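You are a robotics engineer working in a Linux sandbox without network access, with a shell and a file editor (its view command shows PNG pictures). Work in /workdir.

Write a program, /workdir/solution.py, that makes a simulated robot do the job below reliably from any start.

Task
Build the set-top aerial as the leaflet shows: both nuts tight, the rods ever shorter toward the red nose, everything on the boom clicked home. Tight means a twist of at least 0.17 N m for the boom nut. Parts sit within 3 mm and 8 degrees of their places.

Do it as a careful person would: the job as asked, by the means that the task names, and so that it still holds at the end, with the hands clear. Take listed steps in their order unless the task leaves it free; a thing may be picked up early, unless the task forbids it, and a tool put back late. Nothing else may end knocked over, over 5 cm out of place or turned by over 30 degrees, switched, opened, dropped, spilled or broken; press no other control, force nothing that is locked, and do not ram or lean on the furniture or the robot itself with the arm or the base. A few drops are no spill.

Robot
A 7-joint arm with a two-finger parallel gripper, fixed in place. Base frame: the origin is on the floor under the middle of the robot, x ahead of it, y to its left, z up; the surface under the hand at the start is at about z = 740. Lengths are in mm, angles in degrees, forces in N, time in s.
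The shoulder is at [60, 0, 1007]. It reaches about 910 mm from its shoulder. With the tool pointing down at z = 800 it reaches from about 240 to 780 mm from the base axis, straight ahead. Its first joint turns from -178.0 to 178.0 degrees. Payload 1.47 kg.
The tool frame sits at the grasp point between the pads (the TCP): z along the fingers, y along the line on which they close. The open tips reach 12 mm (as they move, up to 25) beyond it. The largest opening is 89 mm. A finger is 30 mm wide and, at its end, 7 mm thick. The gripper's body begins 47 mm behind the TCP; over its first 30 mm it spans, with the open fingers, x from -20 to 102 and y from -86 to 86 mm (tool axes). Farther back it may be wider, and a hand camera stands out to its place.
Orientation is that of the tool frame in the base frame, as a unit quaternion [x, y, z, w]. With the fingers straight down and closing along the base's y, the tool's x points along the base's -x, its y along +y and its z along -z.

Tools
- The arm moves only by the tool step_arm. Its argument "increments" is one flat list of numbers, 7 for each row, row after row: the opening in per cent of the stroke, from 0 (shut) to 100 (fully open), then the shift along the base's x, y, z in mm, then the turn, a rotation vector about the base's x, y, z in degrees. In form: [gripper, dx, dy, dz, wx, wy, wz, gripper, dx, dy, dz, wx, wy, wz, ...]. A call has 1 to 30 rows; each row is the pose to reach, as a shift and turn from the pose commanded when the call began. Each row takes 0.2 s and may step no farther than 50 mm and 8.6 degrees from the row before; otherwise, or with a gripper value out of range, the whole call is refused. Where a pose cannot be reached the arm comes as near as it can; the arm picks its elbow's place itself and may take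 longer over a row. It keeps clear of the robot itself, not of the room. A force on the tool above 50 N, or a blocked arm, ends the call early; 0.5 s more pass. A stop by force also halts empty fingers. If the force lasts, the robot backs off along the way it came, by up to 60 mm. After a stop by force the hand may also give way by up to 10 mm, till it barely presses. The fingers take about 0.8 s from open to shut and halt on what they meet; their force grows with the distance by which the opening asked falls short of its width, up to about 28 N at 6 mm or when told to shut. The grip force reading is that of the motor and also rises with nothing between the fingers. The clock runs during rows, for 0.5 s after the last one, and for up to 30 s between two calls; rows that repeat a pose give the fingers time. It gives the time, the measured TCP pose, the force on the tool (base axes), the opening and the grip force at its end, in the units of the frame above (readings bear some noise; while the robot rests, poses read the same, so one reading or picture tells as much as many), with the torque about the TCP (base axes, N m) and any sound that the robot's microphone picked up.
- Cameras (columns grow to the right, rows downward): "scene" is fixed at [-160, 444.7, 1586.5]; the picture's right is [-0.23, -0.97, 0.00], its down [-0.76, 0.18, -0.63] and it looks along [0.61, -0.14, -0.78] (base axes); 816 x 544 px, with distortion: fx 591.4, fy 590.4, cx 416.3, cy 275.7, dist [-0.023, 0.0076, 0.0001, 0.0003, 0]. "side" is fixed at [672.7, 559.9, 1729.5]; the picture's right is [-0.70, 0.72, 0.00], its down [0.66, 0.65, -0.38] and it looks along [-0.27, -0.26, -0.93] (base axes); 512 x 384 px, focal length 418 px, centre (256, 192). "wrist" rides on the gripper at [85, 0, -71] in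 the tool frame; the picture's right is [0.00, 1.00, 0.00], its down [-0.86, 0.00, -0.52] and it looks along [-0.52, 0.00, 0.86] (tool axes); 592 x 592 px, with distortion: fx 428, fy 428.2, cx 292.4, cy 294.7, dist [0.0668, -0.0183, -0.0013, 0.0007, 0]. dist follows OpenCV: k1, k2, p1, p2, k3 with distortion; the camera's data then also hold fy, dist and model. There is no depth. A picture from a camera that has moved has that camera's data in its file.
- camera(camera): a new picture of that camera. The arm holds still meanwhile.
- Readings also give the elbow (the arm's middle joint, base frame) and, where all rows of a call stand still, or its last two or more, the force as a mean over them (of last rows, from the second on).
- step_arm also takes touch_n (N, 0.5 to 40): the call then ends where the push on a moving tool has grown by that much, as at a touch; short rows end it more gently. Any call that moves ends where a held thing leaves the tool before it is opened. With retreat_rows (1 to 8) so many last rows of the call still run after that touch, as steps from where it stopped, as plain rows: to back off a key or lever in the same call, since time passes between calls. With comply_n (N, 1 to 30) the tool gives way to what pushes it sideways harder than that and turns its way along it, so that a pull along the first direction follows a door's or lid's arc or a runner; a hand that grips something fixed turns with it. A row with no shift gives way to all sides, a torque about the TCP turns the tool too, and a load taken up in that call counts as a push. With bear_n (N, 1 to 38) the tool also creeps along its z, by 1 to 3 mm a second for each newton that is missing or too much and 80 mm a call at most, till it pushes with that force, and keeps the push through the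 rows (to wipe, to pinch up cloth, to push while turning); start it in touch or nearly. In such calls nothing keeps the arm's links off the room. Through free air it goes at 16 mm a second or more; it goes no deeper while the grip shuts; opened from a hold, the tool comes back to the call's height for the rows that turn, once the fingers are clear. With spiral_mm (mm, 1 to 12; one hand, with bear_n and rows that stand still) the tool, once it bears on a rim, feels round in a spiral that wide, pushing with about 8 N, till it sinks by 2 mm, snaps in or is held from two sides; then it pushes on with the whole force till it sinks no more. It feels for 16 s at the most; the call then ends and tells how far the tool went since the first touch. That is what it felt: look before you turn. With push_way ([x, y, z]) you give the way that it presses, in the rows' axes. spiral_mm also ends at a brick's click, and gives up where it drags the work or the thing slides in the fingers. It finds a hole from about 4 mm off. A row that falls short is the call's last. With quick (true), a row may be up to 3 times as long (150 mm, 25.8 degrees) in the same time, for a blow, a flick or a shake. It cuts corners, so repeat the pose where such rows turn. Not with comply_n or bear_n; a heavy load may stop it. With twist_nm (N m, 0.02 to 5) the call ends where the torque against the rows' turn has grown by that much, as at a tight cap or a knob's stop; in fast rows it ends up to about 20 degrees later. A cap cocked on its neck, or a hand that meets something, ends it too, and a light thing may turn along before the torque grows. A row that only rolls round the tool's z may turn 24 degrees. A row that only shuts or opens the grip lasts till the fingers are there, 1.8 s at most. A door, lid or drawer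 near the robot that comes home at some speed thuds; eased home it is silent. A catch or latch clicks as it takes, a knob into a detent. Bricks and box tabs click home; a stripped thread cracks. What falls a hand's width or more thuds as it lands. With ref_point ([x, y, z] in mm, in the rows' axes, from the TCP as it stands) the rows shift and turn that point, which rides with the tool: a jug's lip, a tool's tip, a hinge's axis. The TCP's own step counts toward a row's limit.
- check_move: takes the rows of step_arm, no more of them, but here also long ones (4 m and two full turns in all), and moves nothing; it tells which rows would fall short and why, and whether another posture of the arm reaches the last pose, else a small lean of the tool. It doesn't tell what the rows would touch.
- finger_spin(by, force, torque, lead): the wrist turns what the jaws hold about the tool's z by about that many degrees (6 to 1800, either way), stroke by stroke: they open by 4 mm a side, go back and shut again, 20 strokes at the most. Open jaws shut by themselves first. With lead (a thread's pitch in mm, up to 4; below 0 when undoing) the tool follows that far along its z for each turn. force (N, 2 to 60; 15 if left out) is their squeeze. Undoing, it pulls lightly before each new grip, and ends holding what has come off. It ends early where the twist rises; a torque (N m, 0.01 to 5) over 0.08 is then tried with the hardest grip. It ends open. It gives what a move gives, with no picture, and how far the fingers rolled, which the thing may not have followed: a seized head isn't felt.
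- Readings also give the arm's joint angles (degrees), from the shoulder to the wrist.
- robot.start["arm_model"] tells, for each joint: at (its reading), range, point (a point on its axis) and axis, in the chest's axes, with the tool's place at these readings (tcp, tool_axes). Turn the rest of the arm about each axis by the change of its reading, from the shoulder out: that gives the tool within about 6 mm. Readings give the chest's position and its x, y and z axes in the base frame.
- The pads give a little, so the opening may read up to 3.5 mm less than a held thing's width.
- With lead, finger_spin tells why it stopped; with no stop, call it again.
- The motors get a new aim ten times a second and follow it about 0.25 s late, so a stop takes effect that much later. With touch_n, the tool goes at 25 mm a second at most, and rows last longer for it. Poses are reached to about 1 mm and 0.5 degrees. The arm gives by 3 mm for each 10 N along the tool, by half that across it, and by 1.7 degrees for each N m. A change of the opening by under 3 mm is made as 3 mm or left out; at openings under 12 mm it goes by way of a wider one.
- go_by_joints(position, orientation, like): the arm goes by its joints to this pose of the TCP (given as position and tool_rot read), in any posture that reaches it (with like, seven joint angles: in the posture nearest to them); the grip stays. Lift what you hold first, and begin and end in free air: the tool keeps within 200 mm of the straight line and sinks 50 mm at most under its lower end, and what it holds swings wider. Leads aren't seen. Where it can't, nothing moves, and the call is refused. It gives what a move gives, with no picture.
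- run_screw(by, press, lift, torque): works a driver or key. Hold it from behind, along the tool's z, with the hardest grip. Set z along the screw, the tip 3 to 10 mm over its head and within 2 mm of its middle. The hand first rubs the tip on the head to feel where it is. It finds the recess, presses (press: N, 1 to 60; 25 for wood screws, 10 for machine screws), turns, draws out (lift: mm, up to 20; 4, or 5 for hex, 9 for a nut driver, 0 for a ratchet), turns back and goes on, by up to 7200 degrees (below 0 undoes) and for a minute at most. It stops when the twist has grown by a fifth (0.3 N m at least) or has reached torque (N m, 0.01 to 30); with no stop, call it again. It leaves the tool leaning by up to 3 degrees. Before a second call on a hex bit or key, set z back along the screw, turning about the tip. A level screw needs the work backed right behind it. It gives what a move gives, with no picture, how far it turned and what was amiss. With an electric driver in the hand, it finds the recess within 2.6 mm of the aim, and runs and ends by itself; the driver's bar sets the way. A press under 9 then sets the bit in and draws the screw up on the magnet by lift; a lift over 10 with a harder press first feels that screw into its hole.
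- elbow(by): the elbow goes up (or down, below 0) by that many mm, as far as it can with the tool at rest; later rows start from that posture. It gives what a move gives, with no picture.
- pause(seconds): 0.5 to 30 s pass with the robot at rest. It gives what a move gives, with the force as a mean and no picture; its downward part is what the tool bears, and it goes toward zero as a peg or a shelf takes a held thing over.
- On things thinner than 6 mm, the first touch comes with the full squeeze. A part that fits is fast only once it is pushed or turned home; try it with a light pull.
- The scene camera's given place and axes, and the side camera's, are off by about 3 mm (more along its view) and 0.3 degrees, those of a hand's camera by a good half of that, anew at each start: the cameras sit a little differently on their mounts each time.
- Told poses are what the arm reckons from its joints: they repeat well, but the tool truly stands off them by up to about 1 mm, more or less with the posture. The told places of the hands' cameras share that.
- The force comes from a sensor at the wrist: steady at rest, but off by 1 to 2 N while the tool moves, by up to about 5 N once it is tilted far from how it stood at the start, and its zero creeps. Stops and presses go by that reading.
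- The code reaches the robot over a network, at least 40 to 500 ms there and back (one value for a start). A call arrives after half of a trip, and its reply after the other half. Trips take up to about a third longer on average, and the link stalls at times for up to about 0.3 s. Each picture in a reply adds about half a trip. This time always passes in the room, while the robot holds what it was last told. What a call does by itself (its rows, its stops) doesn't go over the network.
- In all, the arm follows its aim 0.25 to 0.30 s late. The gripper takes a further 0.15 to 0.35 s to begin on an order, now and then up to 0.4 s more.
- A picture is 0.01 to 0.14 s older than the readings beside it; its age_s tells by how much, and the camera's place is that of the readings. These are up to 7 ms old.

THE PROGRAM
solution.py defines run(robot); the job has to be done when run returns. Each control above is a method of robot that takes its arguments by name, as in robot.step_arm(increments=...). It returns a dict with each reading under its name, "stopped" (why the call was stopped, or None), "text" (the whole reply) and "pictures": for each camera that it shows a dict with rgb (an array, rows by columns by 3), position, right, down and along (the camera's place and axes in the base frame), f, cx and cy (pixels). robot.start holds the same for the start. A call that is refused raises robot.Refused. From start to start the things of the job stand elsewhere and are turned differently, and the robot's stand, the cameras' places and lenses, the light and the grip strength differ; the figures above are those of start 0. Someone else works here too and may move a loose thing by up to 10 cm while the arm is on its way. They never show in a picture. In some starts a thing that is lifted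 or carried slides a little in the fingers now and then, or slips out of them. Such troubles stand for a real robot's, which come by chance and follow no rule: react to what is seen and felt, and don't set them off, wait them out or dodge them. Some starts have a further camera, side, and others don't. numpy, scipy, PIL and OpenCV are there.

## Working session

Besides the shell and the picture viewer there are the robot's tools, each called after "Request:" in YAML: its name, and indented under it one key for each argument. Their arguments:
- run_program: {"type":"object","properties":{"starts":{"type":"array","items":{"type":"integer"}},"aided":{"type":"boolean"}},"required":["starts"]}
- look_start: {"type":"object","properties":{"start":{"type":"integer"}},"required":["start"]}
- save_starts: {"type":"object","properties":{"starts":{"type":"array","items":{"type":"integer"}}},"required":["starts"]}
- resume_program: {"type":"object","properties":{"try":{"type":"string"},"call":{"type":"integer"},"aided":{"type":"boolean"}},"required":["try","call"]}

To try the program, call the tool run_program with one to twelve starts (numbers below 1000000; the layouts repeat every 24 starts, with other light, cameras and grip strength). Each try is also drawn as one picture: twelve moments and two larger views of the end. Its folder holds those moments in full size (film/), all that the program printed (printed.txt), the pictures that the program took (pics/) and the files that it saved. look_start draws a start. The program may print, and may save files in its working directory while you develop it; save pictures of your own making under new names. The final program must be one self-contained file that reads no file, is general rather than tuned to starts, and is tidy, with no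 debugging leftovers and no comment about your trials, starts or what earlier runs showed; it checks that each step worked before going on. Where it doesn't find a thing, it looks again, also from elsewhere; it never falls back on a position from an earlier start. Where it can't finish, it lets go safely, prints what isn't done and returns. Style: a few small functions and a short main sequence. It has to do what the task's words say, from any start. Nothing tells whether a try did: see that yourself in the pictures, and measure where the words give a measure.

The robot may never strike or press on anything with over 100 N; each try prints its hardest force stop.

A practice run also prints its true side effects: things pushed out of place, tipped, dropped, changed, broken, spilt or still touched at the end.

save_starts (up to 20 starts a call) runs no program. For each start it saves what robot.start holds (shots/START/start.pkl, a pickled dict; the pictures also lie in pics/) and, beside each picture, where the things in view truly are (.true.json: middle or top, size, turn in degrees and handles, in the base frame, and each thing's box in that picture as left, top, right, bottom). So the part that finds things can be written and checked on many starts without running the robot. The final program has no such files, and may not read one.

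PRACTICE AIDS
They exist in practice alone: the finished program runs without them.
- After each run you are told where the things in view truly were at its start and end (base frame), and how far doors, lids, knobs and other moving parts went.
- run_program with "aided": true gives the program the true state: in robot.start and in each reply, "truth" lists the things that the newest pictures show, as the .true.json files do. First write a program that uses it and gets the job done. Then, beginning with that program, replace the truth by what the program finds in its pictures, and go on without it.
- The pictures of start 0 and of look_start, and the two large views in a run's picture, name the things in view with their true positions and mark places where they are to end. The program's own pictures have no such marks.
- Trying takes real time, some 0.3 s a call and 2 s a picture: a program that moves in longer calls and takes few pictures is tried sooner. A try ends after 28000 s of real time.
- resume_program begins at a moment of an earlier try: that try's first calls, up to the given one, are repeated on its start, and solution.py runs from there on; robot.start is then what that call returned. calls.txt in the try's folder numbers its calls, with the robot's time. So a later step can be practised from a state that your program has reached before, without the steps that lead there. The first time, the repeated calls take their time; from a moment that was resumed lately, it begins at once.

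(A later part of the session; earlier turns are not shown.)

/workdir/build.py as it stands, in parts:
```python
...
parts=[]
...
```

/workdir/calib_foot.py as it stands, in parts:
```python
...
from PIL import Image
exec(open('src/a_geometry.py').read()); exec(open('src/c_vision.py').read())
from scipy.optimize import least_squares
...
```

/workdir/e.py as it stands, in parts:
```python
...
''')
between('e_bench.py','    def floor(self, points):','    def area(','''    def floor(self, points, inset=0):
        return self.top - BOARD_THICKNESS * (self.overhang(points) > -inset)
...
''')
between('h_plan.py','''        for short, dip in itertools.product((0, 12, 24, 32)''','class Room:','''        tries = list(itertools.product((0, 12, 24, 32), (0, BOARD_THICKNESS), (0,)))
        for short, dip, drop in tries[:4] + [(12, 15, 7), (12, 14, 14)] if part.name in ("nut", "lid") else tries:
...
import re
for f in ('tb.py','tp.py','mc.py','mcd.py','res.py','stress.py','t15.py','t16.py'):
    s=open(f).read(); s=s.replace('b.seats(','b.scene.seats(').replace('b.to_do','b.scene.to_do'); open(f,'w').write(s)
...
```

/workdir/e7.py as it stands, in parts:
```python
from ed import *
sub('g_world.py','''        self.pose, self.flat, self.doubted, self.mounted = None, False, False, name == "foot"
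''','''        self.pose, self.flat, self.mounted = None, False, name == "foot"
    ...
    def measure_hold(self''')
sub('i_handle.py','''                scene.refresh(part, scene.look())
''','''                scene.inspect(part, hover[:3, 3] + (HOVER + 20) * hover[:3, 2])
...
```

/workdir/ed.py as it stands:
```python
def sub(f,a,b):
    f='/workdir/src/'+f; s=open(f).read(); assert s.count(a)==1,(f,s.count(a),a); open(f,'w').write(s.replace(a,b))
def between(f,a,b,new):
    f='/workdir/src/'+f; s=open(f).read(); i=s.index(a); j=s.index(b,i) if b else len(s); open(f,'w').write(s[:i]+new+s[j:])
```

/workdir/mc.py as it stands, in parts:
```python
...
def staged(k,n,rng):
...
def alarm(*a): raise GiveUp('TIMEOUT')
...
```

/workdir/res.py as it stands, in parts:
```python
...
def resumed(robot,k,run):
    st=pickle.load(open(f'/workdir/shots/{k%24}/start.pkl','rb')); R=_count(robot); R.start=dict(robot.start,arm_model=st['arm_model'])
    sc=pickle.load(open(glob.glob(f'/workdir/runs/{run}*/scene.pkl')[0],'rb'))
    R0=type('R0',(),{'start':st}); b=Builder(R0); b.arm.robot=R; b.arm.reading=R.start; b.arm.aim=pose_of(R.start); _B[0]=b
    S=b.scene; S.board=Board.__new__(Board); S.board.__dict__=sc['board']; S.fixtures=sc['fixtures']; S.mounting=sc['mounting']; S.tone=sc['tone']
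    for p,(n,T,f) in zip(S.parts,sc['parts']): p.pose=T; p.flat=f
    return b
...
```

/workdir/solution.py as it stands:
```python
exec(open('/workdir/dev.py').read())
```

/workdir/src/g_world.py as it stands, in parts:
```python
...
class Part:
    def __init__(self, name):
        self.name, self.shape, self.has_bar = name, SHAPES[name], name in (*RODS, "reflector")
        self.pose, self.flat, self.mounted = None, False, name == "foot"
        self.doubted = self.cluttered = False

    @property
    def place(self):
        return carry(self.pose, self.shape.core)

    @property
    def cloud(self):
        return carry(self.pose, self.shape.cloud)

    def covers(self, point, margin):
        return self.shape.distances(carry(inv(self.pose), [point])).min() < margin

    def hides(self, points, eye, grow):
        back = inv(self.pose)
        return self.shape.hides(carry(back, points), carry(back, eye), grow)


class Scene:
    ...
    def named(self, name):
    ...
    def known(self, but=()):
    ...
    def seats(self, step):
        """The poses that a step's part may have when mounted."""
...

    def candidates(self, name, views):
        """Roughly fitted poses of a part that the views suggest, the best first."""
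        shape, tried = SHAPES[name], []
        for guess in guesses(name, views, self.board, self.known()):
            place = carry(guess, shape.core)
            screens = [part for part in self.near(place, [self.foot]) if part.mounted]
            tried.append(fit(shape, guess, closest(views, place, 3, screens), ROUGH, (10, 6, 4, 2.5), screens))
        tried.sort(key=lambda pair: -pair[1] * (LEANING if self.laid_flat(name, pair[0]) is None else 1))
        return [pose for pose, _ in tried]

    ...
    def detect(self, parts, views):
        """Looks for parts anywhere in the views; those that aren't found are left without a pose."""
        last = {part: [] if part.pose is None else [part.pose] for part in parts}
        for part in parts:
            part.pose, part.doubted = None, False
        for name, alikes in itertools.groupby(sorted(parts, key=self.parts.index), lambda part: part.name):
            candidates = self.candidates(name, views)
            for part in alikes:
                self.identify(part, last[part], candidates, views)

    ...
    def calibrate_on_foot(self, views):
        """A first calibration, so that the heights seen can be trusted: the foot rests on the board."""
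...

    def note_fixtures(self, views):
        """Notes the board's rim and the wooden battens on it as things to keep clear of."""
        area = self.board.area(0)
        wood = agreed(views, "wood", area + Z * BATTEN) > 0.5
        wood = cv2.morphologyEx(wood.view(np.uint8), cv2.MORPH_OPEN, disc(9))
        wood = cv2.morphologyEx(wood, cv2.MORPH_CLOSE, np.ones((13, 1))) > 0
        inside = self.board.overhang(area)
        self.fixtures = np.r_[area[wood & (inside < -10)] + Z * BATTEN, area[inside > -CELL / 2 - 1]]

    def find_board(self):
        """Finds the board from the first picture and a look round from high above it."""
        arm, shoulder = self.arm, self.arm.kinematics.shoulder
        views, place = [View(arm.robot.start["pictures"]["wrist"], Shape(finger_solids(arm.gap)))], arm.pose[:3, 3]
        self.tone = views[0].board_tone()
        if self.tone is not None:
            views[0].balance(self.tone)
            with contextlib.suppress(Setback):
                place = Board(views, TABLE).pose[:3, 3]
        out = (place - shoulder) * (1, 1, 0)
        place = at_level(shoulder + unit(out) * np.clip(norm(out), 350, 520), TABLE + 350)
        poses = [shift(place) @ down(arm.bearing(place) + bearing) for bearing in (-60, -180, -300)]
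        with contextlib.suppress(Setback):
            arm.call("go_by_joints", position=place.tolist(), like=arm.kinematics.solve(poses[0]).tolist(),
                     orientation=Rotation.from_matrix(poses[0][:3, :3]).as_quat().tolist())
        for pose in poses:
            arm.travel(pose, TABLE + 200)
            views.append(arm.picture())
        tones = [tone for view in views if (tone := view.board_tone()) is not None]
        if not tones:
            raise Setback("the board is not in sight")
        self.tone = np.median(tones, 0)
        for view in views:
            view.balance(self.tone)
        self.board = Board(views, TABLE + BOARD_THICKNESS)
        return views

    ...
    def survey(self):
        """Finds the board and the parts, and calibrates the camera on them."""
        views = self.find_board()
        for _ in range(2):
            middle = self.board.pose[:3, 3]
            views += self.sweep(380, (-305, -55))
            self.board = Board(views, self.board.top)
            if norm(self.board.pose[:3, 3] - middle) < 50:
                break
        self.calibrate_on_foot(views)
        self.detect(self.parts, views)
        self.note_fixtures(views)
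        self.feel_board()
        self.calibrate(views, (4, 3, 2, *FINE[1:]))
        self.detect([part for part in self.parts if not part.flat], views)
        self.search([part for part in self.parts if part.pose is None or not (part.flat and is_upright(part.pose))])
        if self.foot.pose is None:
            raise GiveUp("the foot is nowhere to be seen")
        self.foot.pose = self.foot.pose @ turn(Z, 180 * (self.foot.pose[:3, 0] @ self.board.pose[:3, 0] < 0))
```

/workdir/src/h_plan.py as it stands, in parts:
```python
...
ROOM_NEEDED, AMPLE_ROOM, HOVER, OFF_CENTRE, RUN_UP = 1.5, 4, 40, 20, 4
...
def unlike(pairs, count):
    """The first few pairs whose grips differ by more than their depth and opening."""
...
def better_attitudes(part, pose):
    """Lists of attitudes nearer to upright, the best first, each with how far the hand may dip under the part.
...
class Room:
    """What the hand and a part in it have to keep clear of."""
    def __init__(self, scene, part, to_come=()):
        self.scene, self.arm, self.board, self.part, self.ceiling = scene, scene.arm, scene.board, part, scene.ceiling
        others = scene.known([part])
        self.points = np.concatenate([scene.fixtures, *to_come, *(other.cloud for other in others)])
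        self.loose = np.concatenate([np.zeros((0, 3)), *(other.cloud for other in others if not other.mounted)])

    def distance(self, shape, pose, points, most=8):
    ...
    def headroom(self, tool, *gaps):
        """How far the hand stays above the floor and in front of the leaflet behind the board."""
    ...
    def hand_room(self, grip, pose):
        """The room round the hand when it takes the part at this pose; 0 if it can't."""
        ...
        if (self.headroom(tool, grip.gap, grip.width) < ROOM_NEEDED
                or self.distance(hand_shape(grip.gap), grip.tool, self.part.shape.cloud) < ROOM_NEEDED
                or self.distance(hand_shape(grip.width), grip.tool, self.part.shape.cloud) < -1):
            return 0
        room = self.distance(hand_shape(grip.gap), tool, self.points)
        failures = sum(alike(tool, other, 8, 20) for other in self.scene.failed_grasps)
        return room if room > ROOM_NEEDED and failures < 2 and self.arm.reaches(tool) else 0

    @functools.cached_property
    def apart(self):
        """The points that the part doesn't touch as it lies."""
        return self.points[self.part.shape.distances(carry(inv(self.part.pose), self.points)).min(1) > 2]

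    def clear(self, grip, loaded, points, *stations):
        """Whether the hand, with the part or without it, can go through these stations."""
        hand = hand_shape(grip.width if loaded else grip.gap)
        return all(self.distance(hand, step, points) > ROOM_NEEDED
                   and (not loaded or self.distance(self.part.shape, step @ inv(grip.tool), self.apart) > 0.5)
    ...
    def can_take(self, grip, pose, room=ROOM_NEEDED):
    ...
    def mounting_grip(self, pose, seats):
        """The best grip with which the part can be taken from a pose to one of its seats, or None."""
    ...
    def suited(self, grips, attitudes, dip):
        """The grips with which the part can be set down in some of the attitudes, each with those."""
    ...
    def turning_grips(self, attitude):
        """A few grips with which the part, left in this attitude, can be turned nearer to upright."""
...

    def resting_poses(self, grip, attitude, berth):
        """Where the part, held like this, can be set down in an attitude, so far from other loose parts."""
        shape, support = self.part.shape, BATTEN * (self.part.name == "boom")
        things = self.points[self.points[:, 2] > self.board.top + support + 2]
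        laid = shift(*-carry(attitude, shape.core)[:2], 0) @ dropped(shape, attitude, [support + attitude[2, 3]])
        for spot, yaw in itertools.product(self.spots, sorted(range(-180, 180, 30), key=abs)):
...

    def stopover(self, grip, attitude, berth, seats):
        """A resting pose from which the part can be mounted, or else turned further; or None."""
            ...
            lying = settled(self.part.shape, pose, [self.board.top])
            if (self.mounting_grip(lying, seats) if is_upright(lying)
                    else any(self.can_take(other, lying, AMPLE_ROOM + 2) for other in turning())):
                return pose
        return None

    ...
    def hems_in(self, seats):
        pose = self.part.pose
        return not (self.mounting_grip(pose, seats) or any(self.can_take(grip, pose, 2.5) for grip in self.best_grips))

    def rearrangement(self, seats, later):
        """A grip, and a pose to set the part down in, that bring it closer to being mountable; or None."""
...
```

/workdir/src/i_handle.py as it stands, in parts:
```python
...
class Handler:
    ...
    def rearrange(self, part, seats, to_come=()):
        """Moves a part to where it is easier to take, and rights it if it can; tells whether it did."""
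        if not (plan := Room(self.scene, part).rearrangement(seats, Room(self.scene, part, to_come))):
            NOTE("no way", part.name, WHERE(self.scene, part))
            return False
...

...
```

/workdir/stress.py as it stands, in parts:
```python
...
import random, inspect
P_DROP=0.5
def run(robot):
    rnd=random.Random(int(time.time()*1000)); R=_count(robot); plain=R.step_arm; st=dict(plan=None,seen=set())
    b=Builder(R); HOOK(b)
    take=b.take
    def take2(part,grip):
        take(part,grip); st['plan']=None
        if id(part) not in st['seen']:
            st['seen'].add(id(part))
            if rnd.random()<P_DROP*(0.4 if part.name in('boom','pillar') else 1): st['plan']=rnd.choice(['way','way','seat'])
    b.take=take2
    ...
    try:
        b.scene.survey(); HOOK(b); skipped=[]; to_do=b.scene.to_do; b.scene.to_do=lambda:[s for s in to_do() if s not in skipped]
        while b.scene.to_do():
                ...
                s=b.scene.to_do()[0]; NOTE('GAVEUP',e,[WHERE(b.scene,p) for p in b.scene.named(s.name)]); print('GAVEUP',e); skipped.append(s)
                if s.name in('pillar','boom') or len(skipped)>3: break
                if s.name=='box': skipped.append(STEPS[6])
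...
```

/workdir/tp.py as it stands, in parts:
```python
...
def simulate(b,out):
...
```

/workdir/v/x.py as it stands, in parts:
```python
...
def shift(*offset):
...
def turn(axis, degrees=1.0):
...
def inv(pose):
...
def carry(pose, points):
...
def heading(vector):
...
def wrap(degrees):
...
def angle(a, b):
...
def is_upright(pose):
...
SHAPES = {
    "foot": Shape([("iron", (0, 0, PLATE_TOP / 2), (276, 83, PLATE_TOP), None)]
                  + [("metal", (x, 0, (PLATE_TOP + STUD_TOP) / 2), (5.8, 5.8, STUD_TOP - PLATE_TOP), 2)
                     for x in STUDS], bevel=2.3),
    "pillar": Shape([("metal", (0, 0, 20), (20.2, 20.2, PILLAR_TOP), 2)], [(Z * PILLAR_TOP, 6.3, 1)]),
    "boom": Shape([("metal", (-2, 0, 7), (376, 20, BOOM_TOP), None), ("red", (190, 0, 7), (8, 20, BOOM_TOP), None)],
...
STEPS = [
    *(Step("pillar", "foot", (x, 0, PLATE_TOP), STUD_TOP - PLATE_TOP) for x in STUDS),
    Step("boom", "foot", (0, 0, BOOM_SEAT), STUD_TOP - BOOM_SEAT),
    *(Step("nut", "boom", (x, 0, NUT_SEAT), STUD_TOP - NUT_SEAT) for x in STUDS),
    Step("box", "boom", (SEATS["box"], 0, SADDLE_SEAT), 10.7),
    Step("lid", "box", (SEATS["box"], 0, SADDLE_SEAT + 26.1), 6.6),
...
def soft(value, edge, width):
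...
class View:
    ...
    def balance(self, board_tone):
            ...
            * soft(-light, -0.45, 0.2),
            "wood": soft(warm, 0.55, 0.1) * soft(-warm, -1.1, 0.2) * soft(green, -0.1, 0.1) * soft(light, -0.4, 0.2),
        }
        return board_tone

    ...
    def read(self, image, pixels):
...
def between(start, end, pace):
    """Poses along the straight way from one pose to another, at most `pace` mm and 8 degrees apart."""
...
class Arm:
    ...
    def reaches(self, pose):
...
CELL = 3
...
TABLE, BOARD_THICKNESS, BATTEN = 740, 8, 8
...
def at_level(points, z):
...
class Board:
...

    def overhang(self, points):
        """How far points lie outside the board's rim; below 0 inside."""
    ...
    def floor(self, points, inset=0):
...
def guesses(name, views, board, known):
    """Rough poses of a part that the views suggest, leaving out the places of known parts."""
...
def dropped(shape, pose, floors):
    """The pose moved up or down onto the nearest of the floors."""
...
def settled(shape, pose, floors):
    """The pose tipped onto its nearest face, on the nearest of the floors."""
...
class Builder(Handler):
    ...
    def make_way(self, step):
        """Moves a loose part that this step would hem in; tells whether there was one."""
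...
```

```bash
cd /workdir && cat > e8.py <<'EOF'
from ed import *
sub('c_vision.py','''            "wood": soft(warm, 0.55, 0.1) * soft(-warm, -1.1, 0.2) * soft(green, -0.1, 0.1) * soft(light, -0.4, 0.2),
''','')
sub('e_bench.py','''    def overhang(self, points):''','''    @property
    def rack(self):
        """The pose of the boom when it lies on the two battens along the board's front."""
        return self.pose @ shift(0, -121, self.top + BATTEN)

    def fixtures(self):
        """Points on the battens and along the rim."""
        area = self.area(0).reshape(-1, 3)
        on_batten = (np.abs(np.abs(carry(inv(self.rack), area)[:, :2]) - (127.5, 0)) < (6, 23)).all(1)
        return np.r_[area[on_batten] + Z * BATTEN, area[self.overhang(area) > -CELL / 2 - 1]]

    def overhang(self, points):''')
between('g_world.py','    def note_fixtures(self, views):','    def find_board(self):','')
sub('g_world.py','''        self.calibrate_on_foot(views)
        self.detect(self.parts, views)
        self.note_fixtures(views)
''','''        self.fixtures = self.board.fixtures()
        self.calibrate_on_foot(views)
        self.detect(self.parts, views)
''')
sub('g_world.py','''    def candidates(self, name, views):
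        """Roughly fitted poses of a part that the views suggest, the best first."""
        shape, tried = SHAPES[name], []
        for guess in guesses(name, views, self.board, self.known()):
''','''    def candidates(self, name, views, last):
        """Roughly fitted poses of a part that the views or its last poses suggest, the best first."""
        shape, tried = SHAPES[name], []
        for guess in guesses(name, views, self.board, self.known()) + last:
''')
sub('g_world.py','''            candidates = self.candidates(name, views)
            for part in alikes:
''','''            alikes = list(alikes)
            candidates = self.candidates(name, views, [pose for part in alikes for pose in last[part]])
            for part in alikes:
''')
between('h_plan.py','    def resting_poses(self, grip, attitude, berth):','    def stopover(','''    def placings(self, attitude):
        """Poses of the part in an attitude at the free spots. The boom goes on its rack, or wholly on the board."""
        shape, board, is_boom = self.part.shape, self.board, self.part.name == "boom"
        laid = dropped(shape, attitude, [BATTEN * is_boom + attitude[2, 3]])
        laid, long = shift(*-carry(attitude, shape.core)[:2], 0) @ laid, 0 if is_boom else 1
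        spots = [at_level(board.rack[:3, 3], board.top)] * is_boom + self.spots
        for spot, yaw in itertools.product(spots, sorted(range(-180, 180, 6 if is_boom else 30), key=abs)):
            pose = shift(spot) @ turn(Z, heading(board.pose[:, long]) - heading(laid[:, long]) + yaw) @ laid
            if not is_boom or board.overhang(carry(pose, shape.corners)).max() < 15:
                yield pose

    def resting_poses(self, grip, attitude, berth):
        """Where the part, held like this, can be set down in an attitude, so far from other loose parts."""
        shape, is_boom = self.part.shape, self.part.name == "boom"
        things, berth = self.points[self.points[:, 2] > self.board.top + BATTEN * is_boom + 2], 4 if is_boom else berth
        return (pose for pose in self.placings(attitude)
                if self.headroom(pose @ grip.tool, grip.gap, grip.width) > ROOM_NEEDED
                and self.distance(shape, pose, things) > 4 and self.distance(shape, pose, self.loose, berth + 1) > berth
                and self.arm.reaches(shift(Z * 220) @ pose @ grip.tool) and self.can_take(grip, pose, 3))

''')
sub('h_plan.py','''        pose = self.part.pose
        unturned = [([shift(-pose[:3, 3]) @ pose], dip) for dip in (0, BOARD_THICKNESS)]
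        options = [*better_attitudes(self.part, pose), *unturned * (not is_upright(pose))]
''','''        pose, unturned = self.part.pose, shift(-self.part.pose[:3, 3]) @ self.part.pose
        options = list(better_attitudes(self.part, pose))
        if not (is_upright(pose) or self.can_turn(pose, self.turning_grips(unturned))):
            options += [([unturned], dip) for dip in (0, BOARD_THICKNESS)]
''')
sub('h_plan.py','''            if (self.mounting_grip(lying, seats) if is_upright(lying)
                    else any(self.can_take(other, lying, AMPLE_ROOM + 2) for other in turning())):
''','''            if self.mounting_grip(lying, seats) if is_upright(lying) else self.can_turn(lying, turning()):
''')
sub('h_plan.py','''    def placings(self, attitude):''','''    def can_turn(self, pose, turning_grips):
        return any(self.can_take(grip, pose, AMPLE_ROOM + 2) for grip in turning_grips)

    def placings(self, attitude):''')
sub('i_handle.py','''        if not (plan := Room(self.scene, part).rearrangement(seats, Room(self.scene, part, to_come))):
''','''        boom = self.scene.named("boom")[0]
        if part is not boom and not boom.mounted:
            to_come = [*to_come, carry(self.scene.board.rack, boom.shape.cloud)]
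        if not (plan := Room(self.scene, part).rearrangement(seats, Room(self.scene, part, to_come))):
''')
EOF
python3 e8.py && sed -i 's/^    S.fixtures=np.r_\[area\[(np.abs.*$/    S.fixtures=B.fixtures()/' tp.py && sed -i "s/S.fixtures=sc\['fixtures'\]/S.fixtures=S.board.fixtures()/" tb.py res.py && python3 build.py v/x.py && cat > mb.py <<'EOF'
exec(open('mc.py').read().split("if __name__=='__main__':\n  signal")[0])
def boomdrop(b,rng):
    S=b.scene; p=S.named('boom')[0]; pts=np.concatenate([S.fixtures,*(o.cloud for o in S.known([p]))])
    for _ in range(300):
        T=S.board.pose@shift(rng.normal(0,25),rng.uniform(-150,75),0)@turn(Z,rng.normal(0,rng.choice([3,12]))+180*(rng.uniform()<.15))
        side=rng.uniform()<.6; R=turn(X,rng.choice([90,-90])*side)@shift(0,0,-7); hw,hh=(7,10) if side else (10,7)
        L=carry(inv(T),pts); L=L[(np.abs(L[:,1])<hw+.5)&(np.abs(L[:,0])<192)][:,[0,2]]
        xs=np.linspace(-190,190,39); g=carry(T,xs[:,None]*X); fl=np.c_[xs,S.board.floor(g)]; fl=fl[carry(inv(S.board.pose),g)[:,1]>-188]
        L=np.r_[L,fl]; A,B=L[L[:,0]<-3],L[L[:,0]>3]
        t=-A[:,None,0]/(B[None,:,0]-A[:,None,0]); h=A[:,None,1]*(1-t)+B[None,:,1]*t; i,j=np.unravel_index(h.argmax(),h.shape)
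        pitch=np.degrees(np.arctan2(B[j,1]-A[i,1],B[j,0]-A[i,0]))
        if max(A[i,1],B[j,1])>790: continue
        p.pose=T@shift(0,0,h.max())@turn(Y,-pitch)@shift(0,0,hh)@R; return p,pitch
if __name__=='__main__':
  signal.signal(signal.SIGALRM,alarm)
  for seed in [int(a) for a in sys.argv[1:]]:
    out=[]; t=time.time(); signal.alarm(240); rng=np.random.default_rng(seed); k=int(rng.integers(24)); b=staged(k,2,rng); S=b.scene
    S.fixtures=S.board.fixtures(); boom=S.named('boom')[0]
    while b.make_way.__func__ and False: pass
    p,pitch=boomdrop(b,rng); q=carry(inv(S.board.pose),p.place)
    head=f"L{k} tilt{angle(p.pose[:3,2],Z):.0f} p{pitch:.0f} u{q[0]:.0f} v{q[1]:.0f} z{q[2]-748:.0f} yaw{wrap(heading(p.pose[:3,0])+45):.0f}"
    b.make_way=lambda s:False; S.to_do=lambda: [] if p.mounted else [STEPS[2]]
    simulate(b,out); signal.alarm(0)
    print(seed,head,f'{time.time()-t:.0f}s',' | '.join(out),flush=True)
EOF
export OPENBLAS_NUM_THREADS=1; (timeout 550 python3 mb.py $(seq 0 2 38) > v/a.txt 2>&1 & timeout 550 python3 mb.py $(seq 1 2 39) > v/b.txt 2>&1; wait); sort -n v/a.txt v/b.txt | sed 's/  */ /g; s/\[ /[/g' | cut -c1-260
```

```text
long match_edges 40
2061 lines; 0 over 120
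0 L20 tilt90 p0 u-34 v-116 z18 yaw5 240s TIMEOUT
1 L11 tilt90 p0 u-1 v-5 z24 yaw-3 240s TIMEOUT
2 L20 tilt90 p0 u0 v69 z24 yaw7 240s rod 180 0>0 L0>0 @[142 -57] | TIMEOUT
3 L19 tilt90 p0 u-7 v-24 z10 yaw1 124s box 0>0 L0>0 @[-26 -69] | FAIL boom tilt 90 at [-7. -24. 758.]
5 L16 tilt90 p-8 u21 v-46 z38 yaw-7 10s boom 90>137 L0>47 @[33 -110] | BOOM
```

```bash
cd /workdir && cat > t26.py <<'EOF'
exec(open('mb.py').read().split("if __name__=='__main__':\n  signal")[0])
for seed in map(int,sys.argv[1:]):
    rng=np.random.default_rng(seed); k=int(rng.integers(24)); b=staged(k,2,rng); S=b.scene; S.fixtures=S.board.fixtures(); p,_=boomdrop(b,rng)
    uv=lambda x:carry(inv(S.board.pose),x)[:2].round().astype(int).tolist()
    print(uv(p.place),[(o.name,uv(o.place)) for o in S.known() if uv(o.place)[1]<-10])
    r=Room(S,p); seats=S.seats(STEPS[2])
    for att,dip in better_attitudes(p,p.pose):
        t=time.time(); pairs=list(r.suited(r.best_grips,att,dip)); ok=[q for q in pairs if r.can_take(q[0],p.pose)]
        print([round(angle(a[:3,2],Z)) for a in att],dip,len(pairs),len(ok),round(time.time()-t,1))
        for g,ch in list(unlike(iter(ok),2)):
            for a in ch:
                t=time.time(); pl=list(r.placings(a)); things=r.points[r.points[:,2]>758]; free=[x for x in pl if r.distance(p.shape,x,things)>4]; t1=time.time()-t
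                print('   ',g.tool[:3,3].round(),g.gap,round(r.hand_room(g,p.pose),1),len(pl),len(free),round(t1,1),[(uv(x[:3,3]),round(wrap(heading(x[:3,0])+45)),round(r.headroom(x@g.tool,g.gap,g.width),1),r.arm.reaches(x@g.tool),r.arm.reaches(shift(Z*220)@x@g.tool),round(r.hand_room(g,x),1)) for x in free[:4]])
EOF
OPENBLAS_NUM_THREADS=1 python3 t26.py 0 | sed 's/np.float[0-9]*//g'
```

```text
[-34, -116] [('boom', [-34, -116]), ('box', [-145, -182]), ('lid', [33, -58]), ('nut', [-9, -68])]
[0, 180] 0 0 0 0.1
[8, 172] 0 0 0 0.0
[43, 137] 0 16 16 0.2
    [ -2. -31.   7.] 21.0 8.0 364 42 0.1 [([2, -126], 0, (10.5), False, False, 0), ([1, -126], -6, (10.5), False, True, 0), ([2, -126], 6, (10.5), False, False, 0), ([1, -126], -12, (10.5), False, True, 0)]
    [ -2. -31.   7.] 21.0 8.0 364 42 0.1 [([2, -126], 0, (10.5), True, True, (7.8)), ([1, -126], -6, (10.5), True, True, (4.5)), ([2, -126], 6, (10.5), True, True, (8.0)), ([1, -126], -12, (10.5), True, True, (2.7))]
    [ -2. -31.   7.] 21.0 8.0 364 42 0.1 [([2, -126], 0, (10.5), False, False, 0), ([1, -126], -6, (10.5), False, True, 0), ([2, -126], 6, (10.5), False, False, 0), ([1, -126], -12, (10.5), False, True, 0)]
    [ -2. -31.   7.] 21.0 8.0 364 42 0.1 [([2, -126], 0, (10.5), True, True, (7.8)), ([1, -126], -6, (10.5), True, True, (4.5)), ([2, -126], 6, (10.5), True, True, (8.0)), ([1, -126], -12, (10.5), True, True, (2.7))]
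[0, 180] 8 0 0 0.0
[8, 172] 8 0 0 0.0
[43, 137] 8 302 302 3.8
    [ -2. -22.   7.] 27.0 8.0 364 42 0.1 [([2, -126], 0, (2.6), False, False, 0), ([1, -126], -6, (2.6), False, False, 0), ([2, -126], 6, (2.6), False, False, 0), ([1, -126], -12, (2.6), False, True, 0)]
    [ -2. -22.   7.] 27.0 8.0 364 42 0.1 [([2, -126], 0, (2.6), True, True, (3.6)), ([1, -126], -6, (2.6), True, True, 0), ([2, -126], 6, (2.6), True, True, (3.6)), ([1, -126], -12, (2.6), True, True, 0)]
    [ -2. -22.   7.] 27.0 8.0 364 42 0.1 [([2, -126], 0, (2.6), False, False, 0), ([1, -126], -6, (2.6), False, False, 0), ([2, -126], 6, (2.6), False, False, 0), ([1, -126], -12, (2.6), False, True, 0)]
    [ -2. -22.   7.] 27.0 8.0 364 42 0.1 [([2, -126], 0, (2.6), True, True, (3.6)), ([1, -126], -6, (2.6), True, True, 0), ([2, -126], 6, (2.6), True, True, (3.6)), ([1, -126], -12, (2.6), True, True, 0)]
```

```bash
cd /workdir && cat > e8.py <<'EOF'
from ed import *
between('h_plan.py','    def placings(self, attitude):','    @functools.cached_property\n    def grips','''    def placings(self, attitude):
        """Poses of the part in an attitude at the free spots. The boom goes on its rack, or wholly on the board."""
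        shape, board, is_boom = self.part.shape, self.board, self.part.name == "boom"
        laid = dropped(shape, attitude, [self.support + attitude[2, 3]])
        laid, long = shift(*-carry(attitude, shape.core)[:2], 0) @ laid, 0 if is_boom else 1
        spots = [at_level(board.rack[:3, 3], board.top)] * is_boom + self.spots
        for spot, yaw in itertools.product(spots, sorted(range(-180, 180, 10 if is_boom else 30), key=abs)):
            pose = shift(spot) @ turn(Z, heading(board.pose[:, long]) - heading(laid[:, long]) + yaw) @ laid
            if not is_boom or board.overhang(carry(pose, shape.corners)).max() < 15:
                yield pose

    def resting_poses(self, grip, attitude, berth):
        """Where the part, held like this, can be set down in an attitude, so far from other loose parts."""
        shape, berth = self.part.shape, 4 if self.part.name == "boom" else berth
        things = self.points[self.points[:, 2] > self.board.top + self.support + 2]
        return (pose for pose in self.placings(attitude)
                if self.headroom(pose @ grip.tool, grip.gap, grip.width) > ROOM_NEEDED
                and self.distance(shape, pose, things) > 4 and self.distance(shape, pose, self.loose, berth + 1) > berth
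                and self.arm.reaches(shift(Z * 220) @ pose @ grip.tool) and self.can_take(grip, pose, 3))

    def stopover(self, grip, attitude, berth, seats):
        """A resting pose from which the part can be mounted, or else turned further; or None."""
        turning = functools.cache(lambda: self.turning_grips(attitude))
        for pose in itertools.islice(self.resting_poses(grip, attitude, berth), 60):
            lying = settled(self.part.shape, pose, [self.board.top + self.support])
            if pose.tobytes() not in self.dead_ends and (
                    self.mounting_grip(lying, seats) if is_upright(lying) else self.can_turn(lying, turning())):
                return pose
            self.dead_ends.add(pose.tobytes())
        return None

''')
sub('h_plan.py','''        others = scene.known([part])
''','''        others, self.dead_ends = scene.known([part]), set()
        self.support = BATTEN if part and part.name == "boom" else 0
''')
EOF
python3 e8.py; export OPENBLAS_NUM_THREADS=1; sed -i 's/alarm(240)/alarm(150)/' mb.py; (timeout 560 python3 mb.py $(seq 0 2 38) > v/a.txt 2>&1 & timeout 560 python3 mb.py $(seq 1 2 39) > v/b.txt 2>&1; wait); sort -n v/a.txt v/b.txt | sed 's/  */ /g; s/\[ /[/g' | cut -c1-260
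```

```text
0 L20 tilt90 p0 u-34 v-116 z18 yaw5 1s boom 90>43 L0>47 @[-1 -116] | BOOM
1 L11 tilt90 p0 u-1 v-5 z24 yaw-3 1s boom 90>43 L0>47 @[61 -125] | BOOM
2 L20 tilt90 p0 u0 v69 z24 yaw7 1s boom 90>43 L0>47 @[2 -116] | BOOM
3 L19 tilt90 p0 u-7 v-24 z10 yaw1 4s boom 90>90 L0>0 @[2 -128] | boom 90>43 L15>49 @[-64 -136] | BOOM
4 L17 tilt90 p-3 u-1 v-71 z26 yaw-16 1s boom 90>43 L0>47 @[-24 -136] | BOOM
5 L16 tilt90 p-8 u21 v-46 z38 yaw-7 1s boom 90>43 L0>47 @[35 -100] | BOOM
6 L10 tilt90 p0 u-40 v-129 z18 yaw-5 1s boom 90>43 L0>47 @[2 -116] | BOOM
7 L22 tilt90 p0 u3 v2 z24 yaw2 1s boom 90>43 L0>47 @[2 -116] | BOOM
8 L17 tilt90 p2 u51 v-8 z29 yaw2 1s boom 90>43 L0>47 @[36 -136] | BOOM
9 L10 tilt90 p-2 u-18 v-100 z21 yaw-168 1s boom 90>43 L0>47 @[-1 -116] | BOOM
10 L18 tilt90 p0 u13 v17 z24 yaw-15 1s boom 90>43 L0>47 @[-3 -117] | BOOM | boom:c2
11 L3 tilt90 p0 u22 v-18 z24 yaw2 1s boom 90>43 L0>47 @[-3 -117] | BOOM
12 L14 tilt0 p0 u29 v-43 z21 yaw3 0s BOOM
13 L21 tilt90 p0 u15 v59 z24 yaw4 1s boom 90>43 L0>47 @[12 -100] | BOOM
14 L3 tilt90 p-1 u-31 v-19 z27 yaw3 1s boom 90>43 L0>47 @[2 -116] | BOOM
15 L22 tilt90 p0 u-8 v-105 z18 yaw1 1s boom 90>43 L0>47 @[2 -116] | BOOM
16 L12 tilt90 p-2 u-27 v1 z29 yaw-3 1s boom 90>43 L0>47 @[-60 -112] | BOOM
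17 L17 tilt90 p-2 u-1 v-145 z14 yaw-168 1s boom 90>43 L0>47 @[-52 -136] | BOOM
18 L21 tilt3 p3 u72 v-96 z17 yaw-2 0s BOOM
19 L14 tilt90 p0 u-5 v-113 z18 yaw4 3s box 90>90 L15>15 @[-51 -57] | boom 90>43 L0>47 @[2 -116] | BOOM
20 L21 tilt90 p0 u11 v-21 z24 yaw4 1s boom 90>43 L0>47 @[-1 -116] | BOOM
21 L7 tilt90 p-2 u31 v-79 z15 yaw171 1s boom 90>43 L0>47 @[-1 -116] | BOOM
22 L18 tilt90 p-1 u-45 v66 z28 yaw1 1s boom 90>43 L0>47 @[2 -116] | BOOM | boom:c2
23 L0 tilt90 p-2 u-44 v-61 z28 yaw-7 1s boom 90>43 L0>47 @[-2 -116] | BOOM
24 L9 tilt3 p-3 u-68 v-92 z19 yaw1 0s BOOM
25 L12 tilt90 p0 u-22 v51 z24 yaw4 1s boom 90>43 L0>47 @[-3 -112] | BOOM
26 L20 tilt90 p-2 u-28 v74 z25 yaw7 1s boom 90>43 L0>47 @[2 -116] | BOOM
27 L0 tilt90 p4 u7 v-50 z23 yaw1 1s boom 90>43 L0>47 @[-1 -116] | BOOM
28 L15 tilt0 p0 u-14 v67 z21 yaw1 0s BOOM
29 L22 tilt90 p0 u-17 v66 z24 yaw5 1s boom 90>43 L0>47 @[-3 -117] | BOOM
30 L2 tilt90 p-6 u14 v-52 z40 yaw8 2s boom 90>137 L0>47 @[-180 -112] | BOOM
31 L13 tilt2 p-2 u-30 v-9 z25 yaw-9 0s BOOM
32 L21 tilt90 p-9 u-1 v-64 z41 yaw0 1s boom 90>43 L0>47 @[-1 -116] | BOOM
33 L21 tilt90 p-9 u-14 v-59 z42 yaw-2 1s boom 90>43 L0>47 @[-1 -116] | BOOM
34 L1 tilt90 p4 u6 v-68 z23 yaw1 1s boom 90>137 L0>47 @[-48 -146] | BOOM
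35 L2 tilt0 p0 u5 v-112 z15 yaw176 0s BOOM | boom:c4
36 L9 tilt90 p0 u5 v-120 z18 yaw-1 1s boom 90>43 L0>47 @[-3 -117] | BOOM
37 L3 tilt0 p0 u-27 v-103 z15 yaw-3 0s BOOM
38 L5 tilt1 p1 u-26 v-46 z20 yaw2 0s BOOM | boom:c4
39 L23 tilt90 p0 u-27 v69 z24 yaw177 1s boom 90>43 L0>47 @[3 -117] | BOOM
```

```bash
cd /workdir && python3 - <<'EOF'
s=open('stress.py').read()
s=s.replace("P_DROP=0.5","P_DROP=0.5; ONLY=None; UPTO=99; TIMES=1")
s=s.replace("""        if id(part) not in st['seen']:
            st['seen'].add(id(part))
            if rnd.random()<P_DROP*(0.4 if part.name in('boom','pillar') else 1): st['plan']=rnd.choice(['way','way','seat'])""",
"""        if st['seen'].count(id(part))<TIMES and (not ONLY or part.name in ONLY) and is_upright(part.pose):
            st['seen'].append(id(part))
            if rnd.random()<P_DROP*(0.4 if part.name in('boom','pillar') and not ONLY else 1): st['plan']=rnd.choice(['way','way','way','seat'])""").replace("seen=set()","seen=[]").replace("skipped=[];","skipped=list(STEPS[UPTO:]); n0=len(skipped);").replace("len(skipped)>3","len(skipped)>3+n0")
open('stress.py','w').write(s)
EOF
echo "exec(open('/workdir/stress.py').read()); P_DROP=1; ONLY=('boom',); UPTO=3; TIMES=3" > solution.py
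```

```text
(no output)
```

Request:
run_program:
  starts: [123,125,126,127,128,130]
  aided: true

```text
start 123: the program ran to its end; ended at 360 s after 151 calls; force stops 0; side effects: none; picture: runs/040_start123/film.png
truly, at the start (base frame, mm): aerial boom middle [367.0, 294.0, 763.0], turned -45.0 degrees; boom pillar middle [319.0, 504.0, 768.0], turned -118.0 degrees; boom pillar middle [331.0, 446.0, 768.0], turned -59.0 degrees; boom nut middle [423.0, 185.0, 754.0], turned -59.0 degrees; boom nut middle [516.0, 234.0, 754.0], turned -45.0 degrees; aerial rod middle [647.0, 209.0, 760.0], turned -45.0 degrees; aerial rod middle [306.0, 550.0, 760.0], turned -45.0 degrees; aerial rod middle [726.0, 123.0, 754.0], turned -32.0 degrees; aerial rod middle [252.0, 603.0, 760.0], turned -45.0 degrees; aerial rod middle [620.0, 236.0, 760.0], turned -45.0 degrees; aerial rod middle [160.0, 589.0, 757.0], turned 147.0 degrees; aerial rod middle [279.0, 576.0, 760.0], turned -45.0 degrees; aerial rod middle [674.0, 182.0, 760.0], turned -45.0 degrees; twin-rod reflector middle [514.0, 499.0, 779.0], turned 50.0 degrees; terminal box middle [377.0, 543.0, 760.0], turned 114.0 degrees; terminal box lid middle [612.0, 292.0, 755.0], turned -38.0 degrees
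truly, at the end (base frame, mm): aerial boom middle [472.0, 398.0, 809.0], turned -45.0 degrees; boom pillar middle [549.0, 321.0, 782.0], turned -149.0 degrees; boom pillar middle [392.0, 478.0, 782.0], turned -71.0 degrees; boom nut middle [423.0, 185.0, 754.0], turned -59.0 degrees; boom nut middle [516.0, 234.0, 754.0], turned -45.0 degrees; aerial rod middle [647.0, 209.0, 760.0], turned -45.0 degrees; aerial rod middle [306.0, 550.0, 760.0], turned -45.0 degrees; aerial rod middle [726.0, 123.0, 754.0], turned -32.0 degrees; aerial rod middle [252.0, 603.0, 760.0], turned -45.0 degrees; aerial rod middle [620.0, 236.0, 760.0], turned -45.0 degrees; aerial rod middle [160.0, 589.0, 757.0], turned 147.0 degrees; aerial rod middle [279.0, 576.0, 760.0], turned -45.0 degrees; aerial rod middle [674.0, 182.0, 760.0], turned -45.0 degrees; twin-rod reflector middle [514.0, 499.0, 779.0], turned 50.0 degrees; terminal box middle [377.0, 543.0, 760.0], turned 114.0 degrees; terminal box lid middle [612.0, 292.0, 755.0], turned -38.0 degrees

start 125: the program ran to its end; ended at 301 s after 134 calls; force stops 0; side effects: none; picture: runs/040_start125/film.png
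truly, at the start (base frame, mm): aerial boom middle [402.0, 329.0, 763.0], turned -45.0 degrees; boom pillar middle [367.0, 543.0, 768.0], turned -131.0 degrees; boom pillar middle [428.0, 225.0, 760.0], turned 155.0 degrees; boom nut middle [509.0, 311.0, 754.0], turned -45.0 degrees; boom nut middle [551.0, 269.0, 754.0], turned -45.0 degrees; aerial rod middle [682.0, 244.0, 760.0], turned -45.0 degrees; aerial rod middle [311.0, 555.0, 757.0], turned -44.0 degrees; aerial rod middle [736.0, 191.0, 760.0], turned -45.0 degrees; aerial rod middle [288.0, 639.0, 760.0], turned -45.0 degrees; aerial rod middle [655.0, 271.0, 760.0], turned -45.0 degrees; aerial rod middle [220.0, 678.0, 753.0], turned 135.0 degrees; aerial rod middle [314.0, 612.0, 760.0], turned -45.0 degrees; aerial rod middle [709.0, 217.0, 760.0], turned -45.0 degrees; twin-rod reflector middle [541.0, 534.0, 779.0], turned 45.0 degrees; terminal box middle [411.0, 381.0, 760.0], turned -135.0 degrees; terminal box lid middle [468.0, 352.0, 755.0], turned -45.0 degrees
truly, at the end (base frame, mm): aerial boom middle [507.0, 434.0, 809.0], turned -45.0 degrees; boom pillar middle [427.0, 514.0, 782.0], turned -147.0 degrees; boom pillar middle [584.0, 357.0, 782.0], turned 161.0 degrees; boom nut middle [509.0, 311.0, 754.0], turned -45.0 degrees; boom nut middle [551.0, 269.0, 754.0], turned -45.0 degrees; aerial rod middle [682.0, 244.0, 760.0], turned -45.0 degrees; aerial rod middle [311.0, 555.0, 757.0], turned -44.0 degrees; aerial rod middle [736.0, 191.0, 760.0], turned -45.0 degrees; aerial rod middle [288.0, 639.0, 760.0], turned -45.0 degrees; aerial rod middle [655.0, 271.0, 760.0], turned -45.0 degrees; aerial rod middle [220.0, 678.0, 753.0], turned 135.0 degrees; aerial rod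 middle [314.0, 612.0, 760.0], turned -45.0 degrees; aerial rod middle [709.0, 217.0, 760.0], turned -45.0 degrees; twin-rod reflector middle [541.0, 534.0, 779.0], turned 45.0 degrees; terminal box middle [411.0, 381.0, 760.0], turned -135.0 degrees; terminal box lid middle [468.0, 352.0, 755.0], turned -45.0 degrees

start 126: the program ran to its end; ended at 462 s after 209 calls; force stops 0; side effects: none; picture: runs/040_start126/film.png
truly, at the start (base frame, mm): aerial boom middle [296.0, 294.0, 763.0], turned -45.0 degrees; boom pillar middle [136.0, 441.0, 768.0], turned -108.0 degrees; boom pillar middle [253.0, 423.0, 768.0], turned -117.0 degrees; boom nut middle [494.0, 223.0, 754.0], turned 115.0 degrees; boom nut middle [477.0, 168.0, 754.0], turned -70.0 degrees; aerial rod middle [576.0, 209.0, 760.0], turned -45.0 degrees; aerial rod middle [235.0, 550.0, 760.0], turned -45.0 degrees; aerial rod middle [630.0, 155.0, 760.0], turned -45.0 degrees; aerial rod middle [181.0, 603.0, 760.0], turned -45.0 degrees; aerial rod middle [298.0, 234.0, 757.0], turned -135.0 degrees; aerial rod middle [155.0, 630.0, 760.0], turned -45.0 degrees; aerial rod middle [208.0, 576.0, 760.0], turned -45.0 degrees; aerial rod middle [603.0, 182.0, 760.0], turned -45.0 degrees; twin-rod reflector middle [435.0, 499.0, 779.0], turned 45.0 degrees; terminal box middle [322.0, 357.0, 764.0], turned -45.0 degrees; terminal box lid middle [373.0, 306.0, 755.0], turned -54.0 degrees
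truly, at the end (base frame, mm): aerial boom middle [400.0, 399.0, 809.0], turned -45.0 degrees; boom pillar middle [478.0, 322.0, 782.0], turned -162.0 degrees; boom pillar middle [321.0, 479.0, 782.0], turned -119.0 degrees; boom nut middle [584.0, 319.0, 754.0], turned 91.0 degrees; boom nut middle [477.0, 169.0, 754.0], turned -70.0 degrees; aerial rod middle [576.0, 209.0, 760.0], turned -45.0 degrees; aerial rod middle [235.0, 550.0, 760.0], turned -45.0 degrees; aerial rod middle [630.0, 155.0, 760.0], turned -45.0 degrees; aerial rod middle [181.0, 603.0, 760.0], turned -45.0 degrees; aerial rod middle [298.0, 234.0, 757.0], turned -135.0 degrees; aerial rod middle [155.0, 630.0, 760.0], turned -45.0 degrees; aerial rod middle [208.0, 576.0, 760.0], turned -45.0 degrees; aerial rod middle [603.0, 182.0, 760.0], turned -45.0 degrees; twin-rod reflector middle [435.0, 499.0, 779.0], turned 45.0 degrees; terminal box middle [321.0, 357.0, 764.0], turned -44.0 degrees; terminal box lid middle [373.0, 306.0, 755.0], turned -54.0 degrees

start 127: the program ran to its end; ended at 273 s after 124 calls; force stops 0; side effects: none; picture: runs/040_start127/film.png
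truly, at the start (base frame, mm): aerial boom middle [296.0, 364.0, 763.0], turned -45.0 degrees; boom pillar middle [247.0, 549.0, 768.0], turned -106.0 degrees; boom pillar middle [312.0, 621.0, 768.0], turned 165.0 degrees; boom nut middle [560.0, 410.0, 754.0], turned 98.0 degrees; boom nut middle [448.0, 276.0, 754.0], turned 145.0 degrees; aerial rod middle [576.0, 280.0, 760.0], turned -45.0 degrees; aerial rod middle [175.0, 561.0, 757.0], turned 131.0 degrees; aerial rod middle [630.0, 226.0, 760.0], turned -45.0 degrees; aerial rod middle [181.0, 674.0, 760.0], turned -45.0 degrees; aerial rod middle [549.0, 306.0, 760.0], turned -45.0 degrees; aerial rod middle [155.0, 701.0, 760.0], turned -45.0 degrees; aerial rod middle [208.0, 647.0, 760.0], turned -45.0 degrees; aerial rod middle [603.0, 253.0, 760.0], turned -45.0 degrees; twin-rod reflector middle [452.0, 547.0, 779.0], turned 50.0 degrees; terminal box middle [213.0, 382.0, 758.0], turned 167.0 degrees; terminal box lid middle [418.0, 342.0, 755.0], turned -10.0 degrees
truly, at the end (base frame, mm): aerial boom middle [401.0, 469.0, 809.0], turned -45.0 degrees; boom pillar middle [478.0, 393.0, 782.0], turned -134.0 degrees; boom pillar middle [321.0, 549.0, 782.0], turned 161.0 degrees; boom nut middle [560.0, 410.0, 754.0], turned 98.0 degrees; boom nut middle [448.0, 276.0, 754.0], turned 145.0 degrees; aerial rod middle [576.0, 280.0, 760.0], turned -45.0 degrees; aerial rod middle [175.0, 561.0, 757.0], turned 130.0 degrees; aerial rod middle [630.0, 226.0, 760.0], turned -45.0 degrees; aerial rod middle [181.0, 674.0, 760.0], turned -45.0 degrees; aerial rod middle [549.0, 306.0, 760.0], turned -45.0 degrees; aerial rod middle [155.0, 701.0, 760.0], turned -45.0 degrees; aerial rod middle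 [208.0, 647.0, 760.0], turned -45.0 degrees; aerial rod middle [603.0, 253.0, 760.0], turned -45.0 degrees; twin-rod reflector middle [452.0, 547.0, 779.0], turned 50.0 degrees; terminal box middle [213.0, 382.0, 757.0], turned 166.0 degrees; terminal box lid middle [418.0, 342.0, 755.0], turned -10.0 degrees

start 128: the program ran to its end; ended at 347 s after 142 calls; force stops 0; side effects: none; picture: runs/040_start128/film.png
truly, at the start (base frame, mm): aerial boom middle [261.0, 400.0, 763.0], turned -45.0 degrees; boom pillar middle [44.0, 716.0, 760.0], turned 93.0 degrees; boom pillar middle [225.0, 629.0, 768.0], turned 85.0 degrees; boom nut middle [397.0, 335.0, 754.0], turned 127.0 degrees; boom nut middle [495.0, 400.0, 754.0], turned -37.0 degrees; aerial rod middle [541.0, 315.0, 760.0], turned -45.0 degrees; aerial rod middle [200.0, 656.0, 760.0], turned -45.0 degrees; aerial rod middle [595.0, 261.0, 760.0], turned -45.0 degrees; aerial rod middle [146.0, 709.0, 760.0], turned -45.0 degrees; aerial rod middle [514.0, 342.0, 760.0], turned -45.0 degrees; aerial rod middle [130.0, 797.0, 753.0], turned 139.0 degrees; aerial rod middle [173.0, 682.0, 760.0], turned -45.0 degrees; aerial rod middle [568.0, 288.0, 760.0], turned -45.0 degrees; twin-rod reflector middle [399.0, 605.0, 779.0], turned 45.0 degrees; terminal box middle [236.0, 519.0, 760.0], turned 77.0 degrees; terminal box lid middle [293.0, 429.0, 755.0], turned -161.0 degrees
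truly, at the end (base frame, mm): aerial boom middle [366.0, 504.0, 809.0], turned -45.0 degrees; boom pillar middle [285.0, 584.0, 782.0], turned 60.0 degrees; boom pillar middle [442.0, 427.0, 782.0], turned 47.0 degrees; boom nut middle [397.0, 335.0, 754.0], turned 127.0 degrees; boom nut middle [457.0, 346.0, 754.0], turned -115.0 degrees; aerial rod middle [541.0, 315.0, 760.0], turned -45.0 degrees; aerial rod middle [200.0, 656.0, 760.0], turned -45.0 degrees; aerial rod middle [595.0, 261.0, 760.0], turned -45.0 degrees; aerial rod middle [146.0, 709.0, 760.0], turned -45.0 degrees; aerial rod middle [514.0, 342.0, 760.0], turned -45.0 degrees; aerial rod middle [130.0, 797.0, 753.0], turned 139.0 degrees; aerial rod middle [173.0, 682.0, 760.0], turned -45.0 degrees; aerial rod middle [568.0, 288.0, 760.0], turned -45.0 degrees; twin-rod reflector middle [399.0, 605.0, 779.0], turned 45.0 degrees; terminal box middle [236.0, 519.0, 760.0], turned 77.0 degrees; terminal box lid middle [293.0, 429.0, 755.0], turned -161.0 degrees

start 130: the program ran to its end; ended at 567 s after 251 calls; force stops 0; side effects: none; picture: runs/040_start130/film.png
truly, at the start (base frame, mm): aerial boom middle [332.0, 329.0, 763.0], turned -45.0 degrees; boom pillar middle [280.0, 522.0, 768.0], turned 81.0 degrees; boom pillar middle [254.0, 470.0, 768.0], turned 180.0 degrees; boom nut middle [551.0, 303.0, 754.0], turned -62.0 degrees; boom nut middle [617.0, 359.0, 754.0], turned -143.0 degrees; aerial rod middle [612.0, 244.0, 760.0], turned -45.0 degrees; aerial rod middle [271.0, 585.0, 760.0], turned -45.0 degrees; aerial rod middle [665.0, 190.0, 760.0], turned -45.0 degrees; aerial rod middle [217.0, 639.0, 760.0], turned -45.0 degrees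; aerial rod middle [585.0, 271.0, 760.0], turned -45.0 degrees; aerial rod middle [214.0, 691.0, 757.0], turned -44.0 degrees; aerial rod middle [217.0, 585.0, 757.0], turned -43.0 degrees; aerial rod middle [638.0, 217.0, 760.0], turned -45.0 degrees; twin-rod reflector middle [470.0, 534.0, 779.0], turned 45.0 degrees; terminal box middle [329.0, 259.0, 755.0], turned -135.0 degrees; terminal box lid middle [428.0, 295.0, 755.0], turned 88.0 degrees
truly, at the end (base frame, mm): aerial boom middle [437.0, 433.0, 809.0], turned -45.0 degrees; boom pillar middle [356.0, 513.0, 782.0], turned 70.0 degrees; boom pillar middle [514.0, 356.0, 782.0], turned 148.0 degrees; boom nut middle [587.0, 401.0, 754.0], turned -135.0 degrees; boom nut middle [617.0, 359.0, 754.0], turned -143.0 degrees; aerial rod middle [612.0, 244.0, 760.0], turned -45.0 degrees; aerial rod middle [271.0, 585.0, 760.0], turned -45.0 degrees; aerial rod middle [665.0, 190.0, 760.0], turned -45.0 degrees; aerial rod middle [217.0, 639.0, 760.0], turned -45.0 degrees; aerial rod middle [585.0, 271.0, 760.0], turned -45.0 degrees; aerial rod middle [214.0, 691.0, 757.0], turned -43.0 degrees; aerial rod middle [217.0, 585.0, 757.0], turned -42.0 degrees; aerial rod middle [638.0, 217.0, 760.0], turned -45.0 degrees; twin-rod reflector middle [470.0, 534.0, 779.0], turned 45.0 degrees; terminal box middle [329.0, 259.0, 755.0], turned -135.0 degrees; terminal box lid middle [422.0, 285.0, 755.0], turned 88.0 degrees
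```

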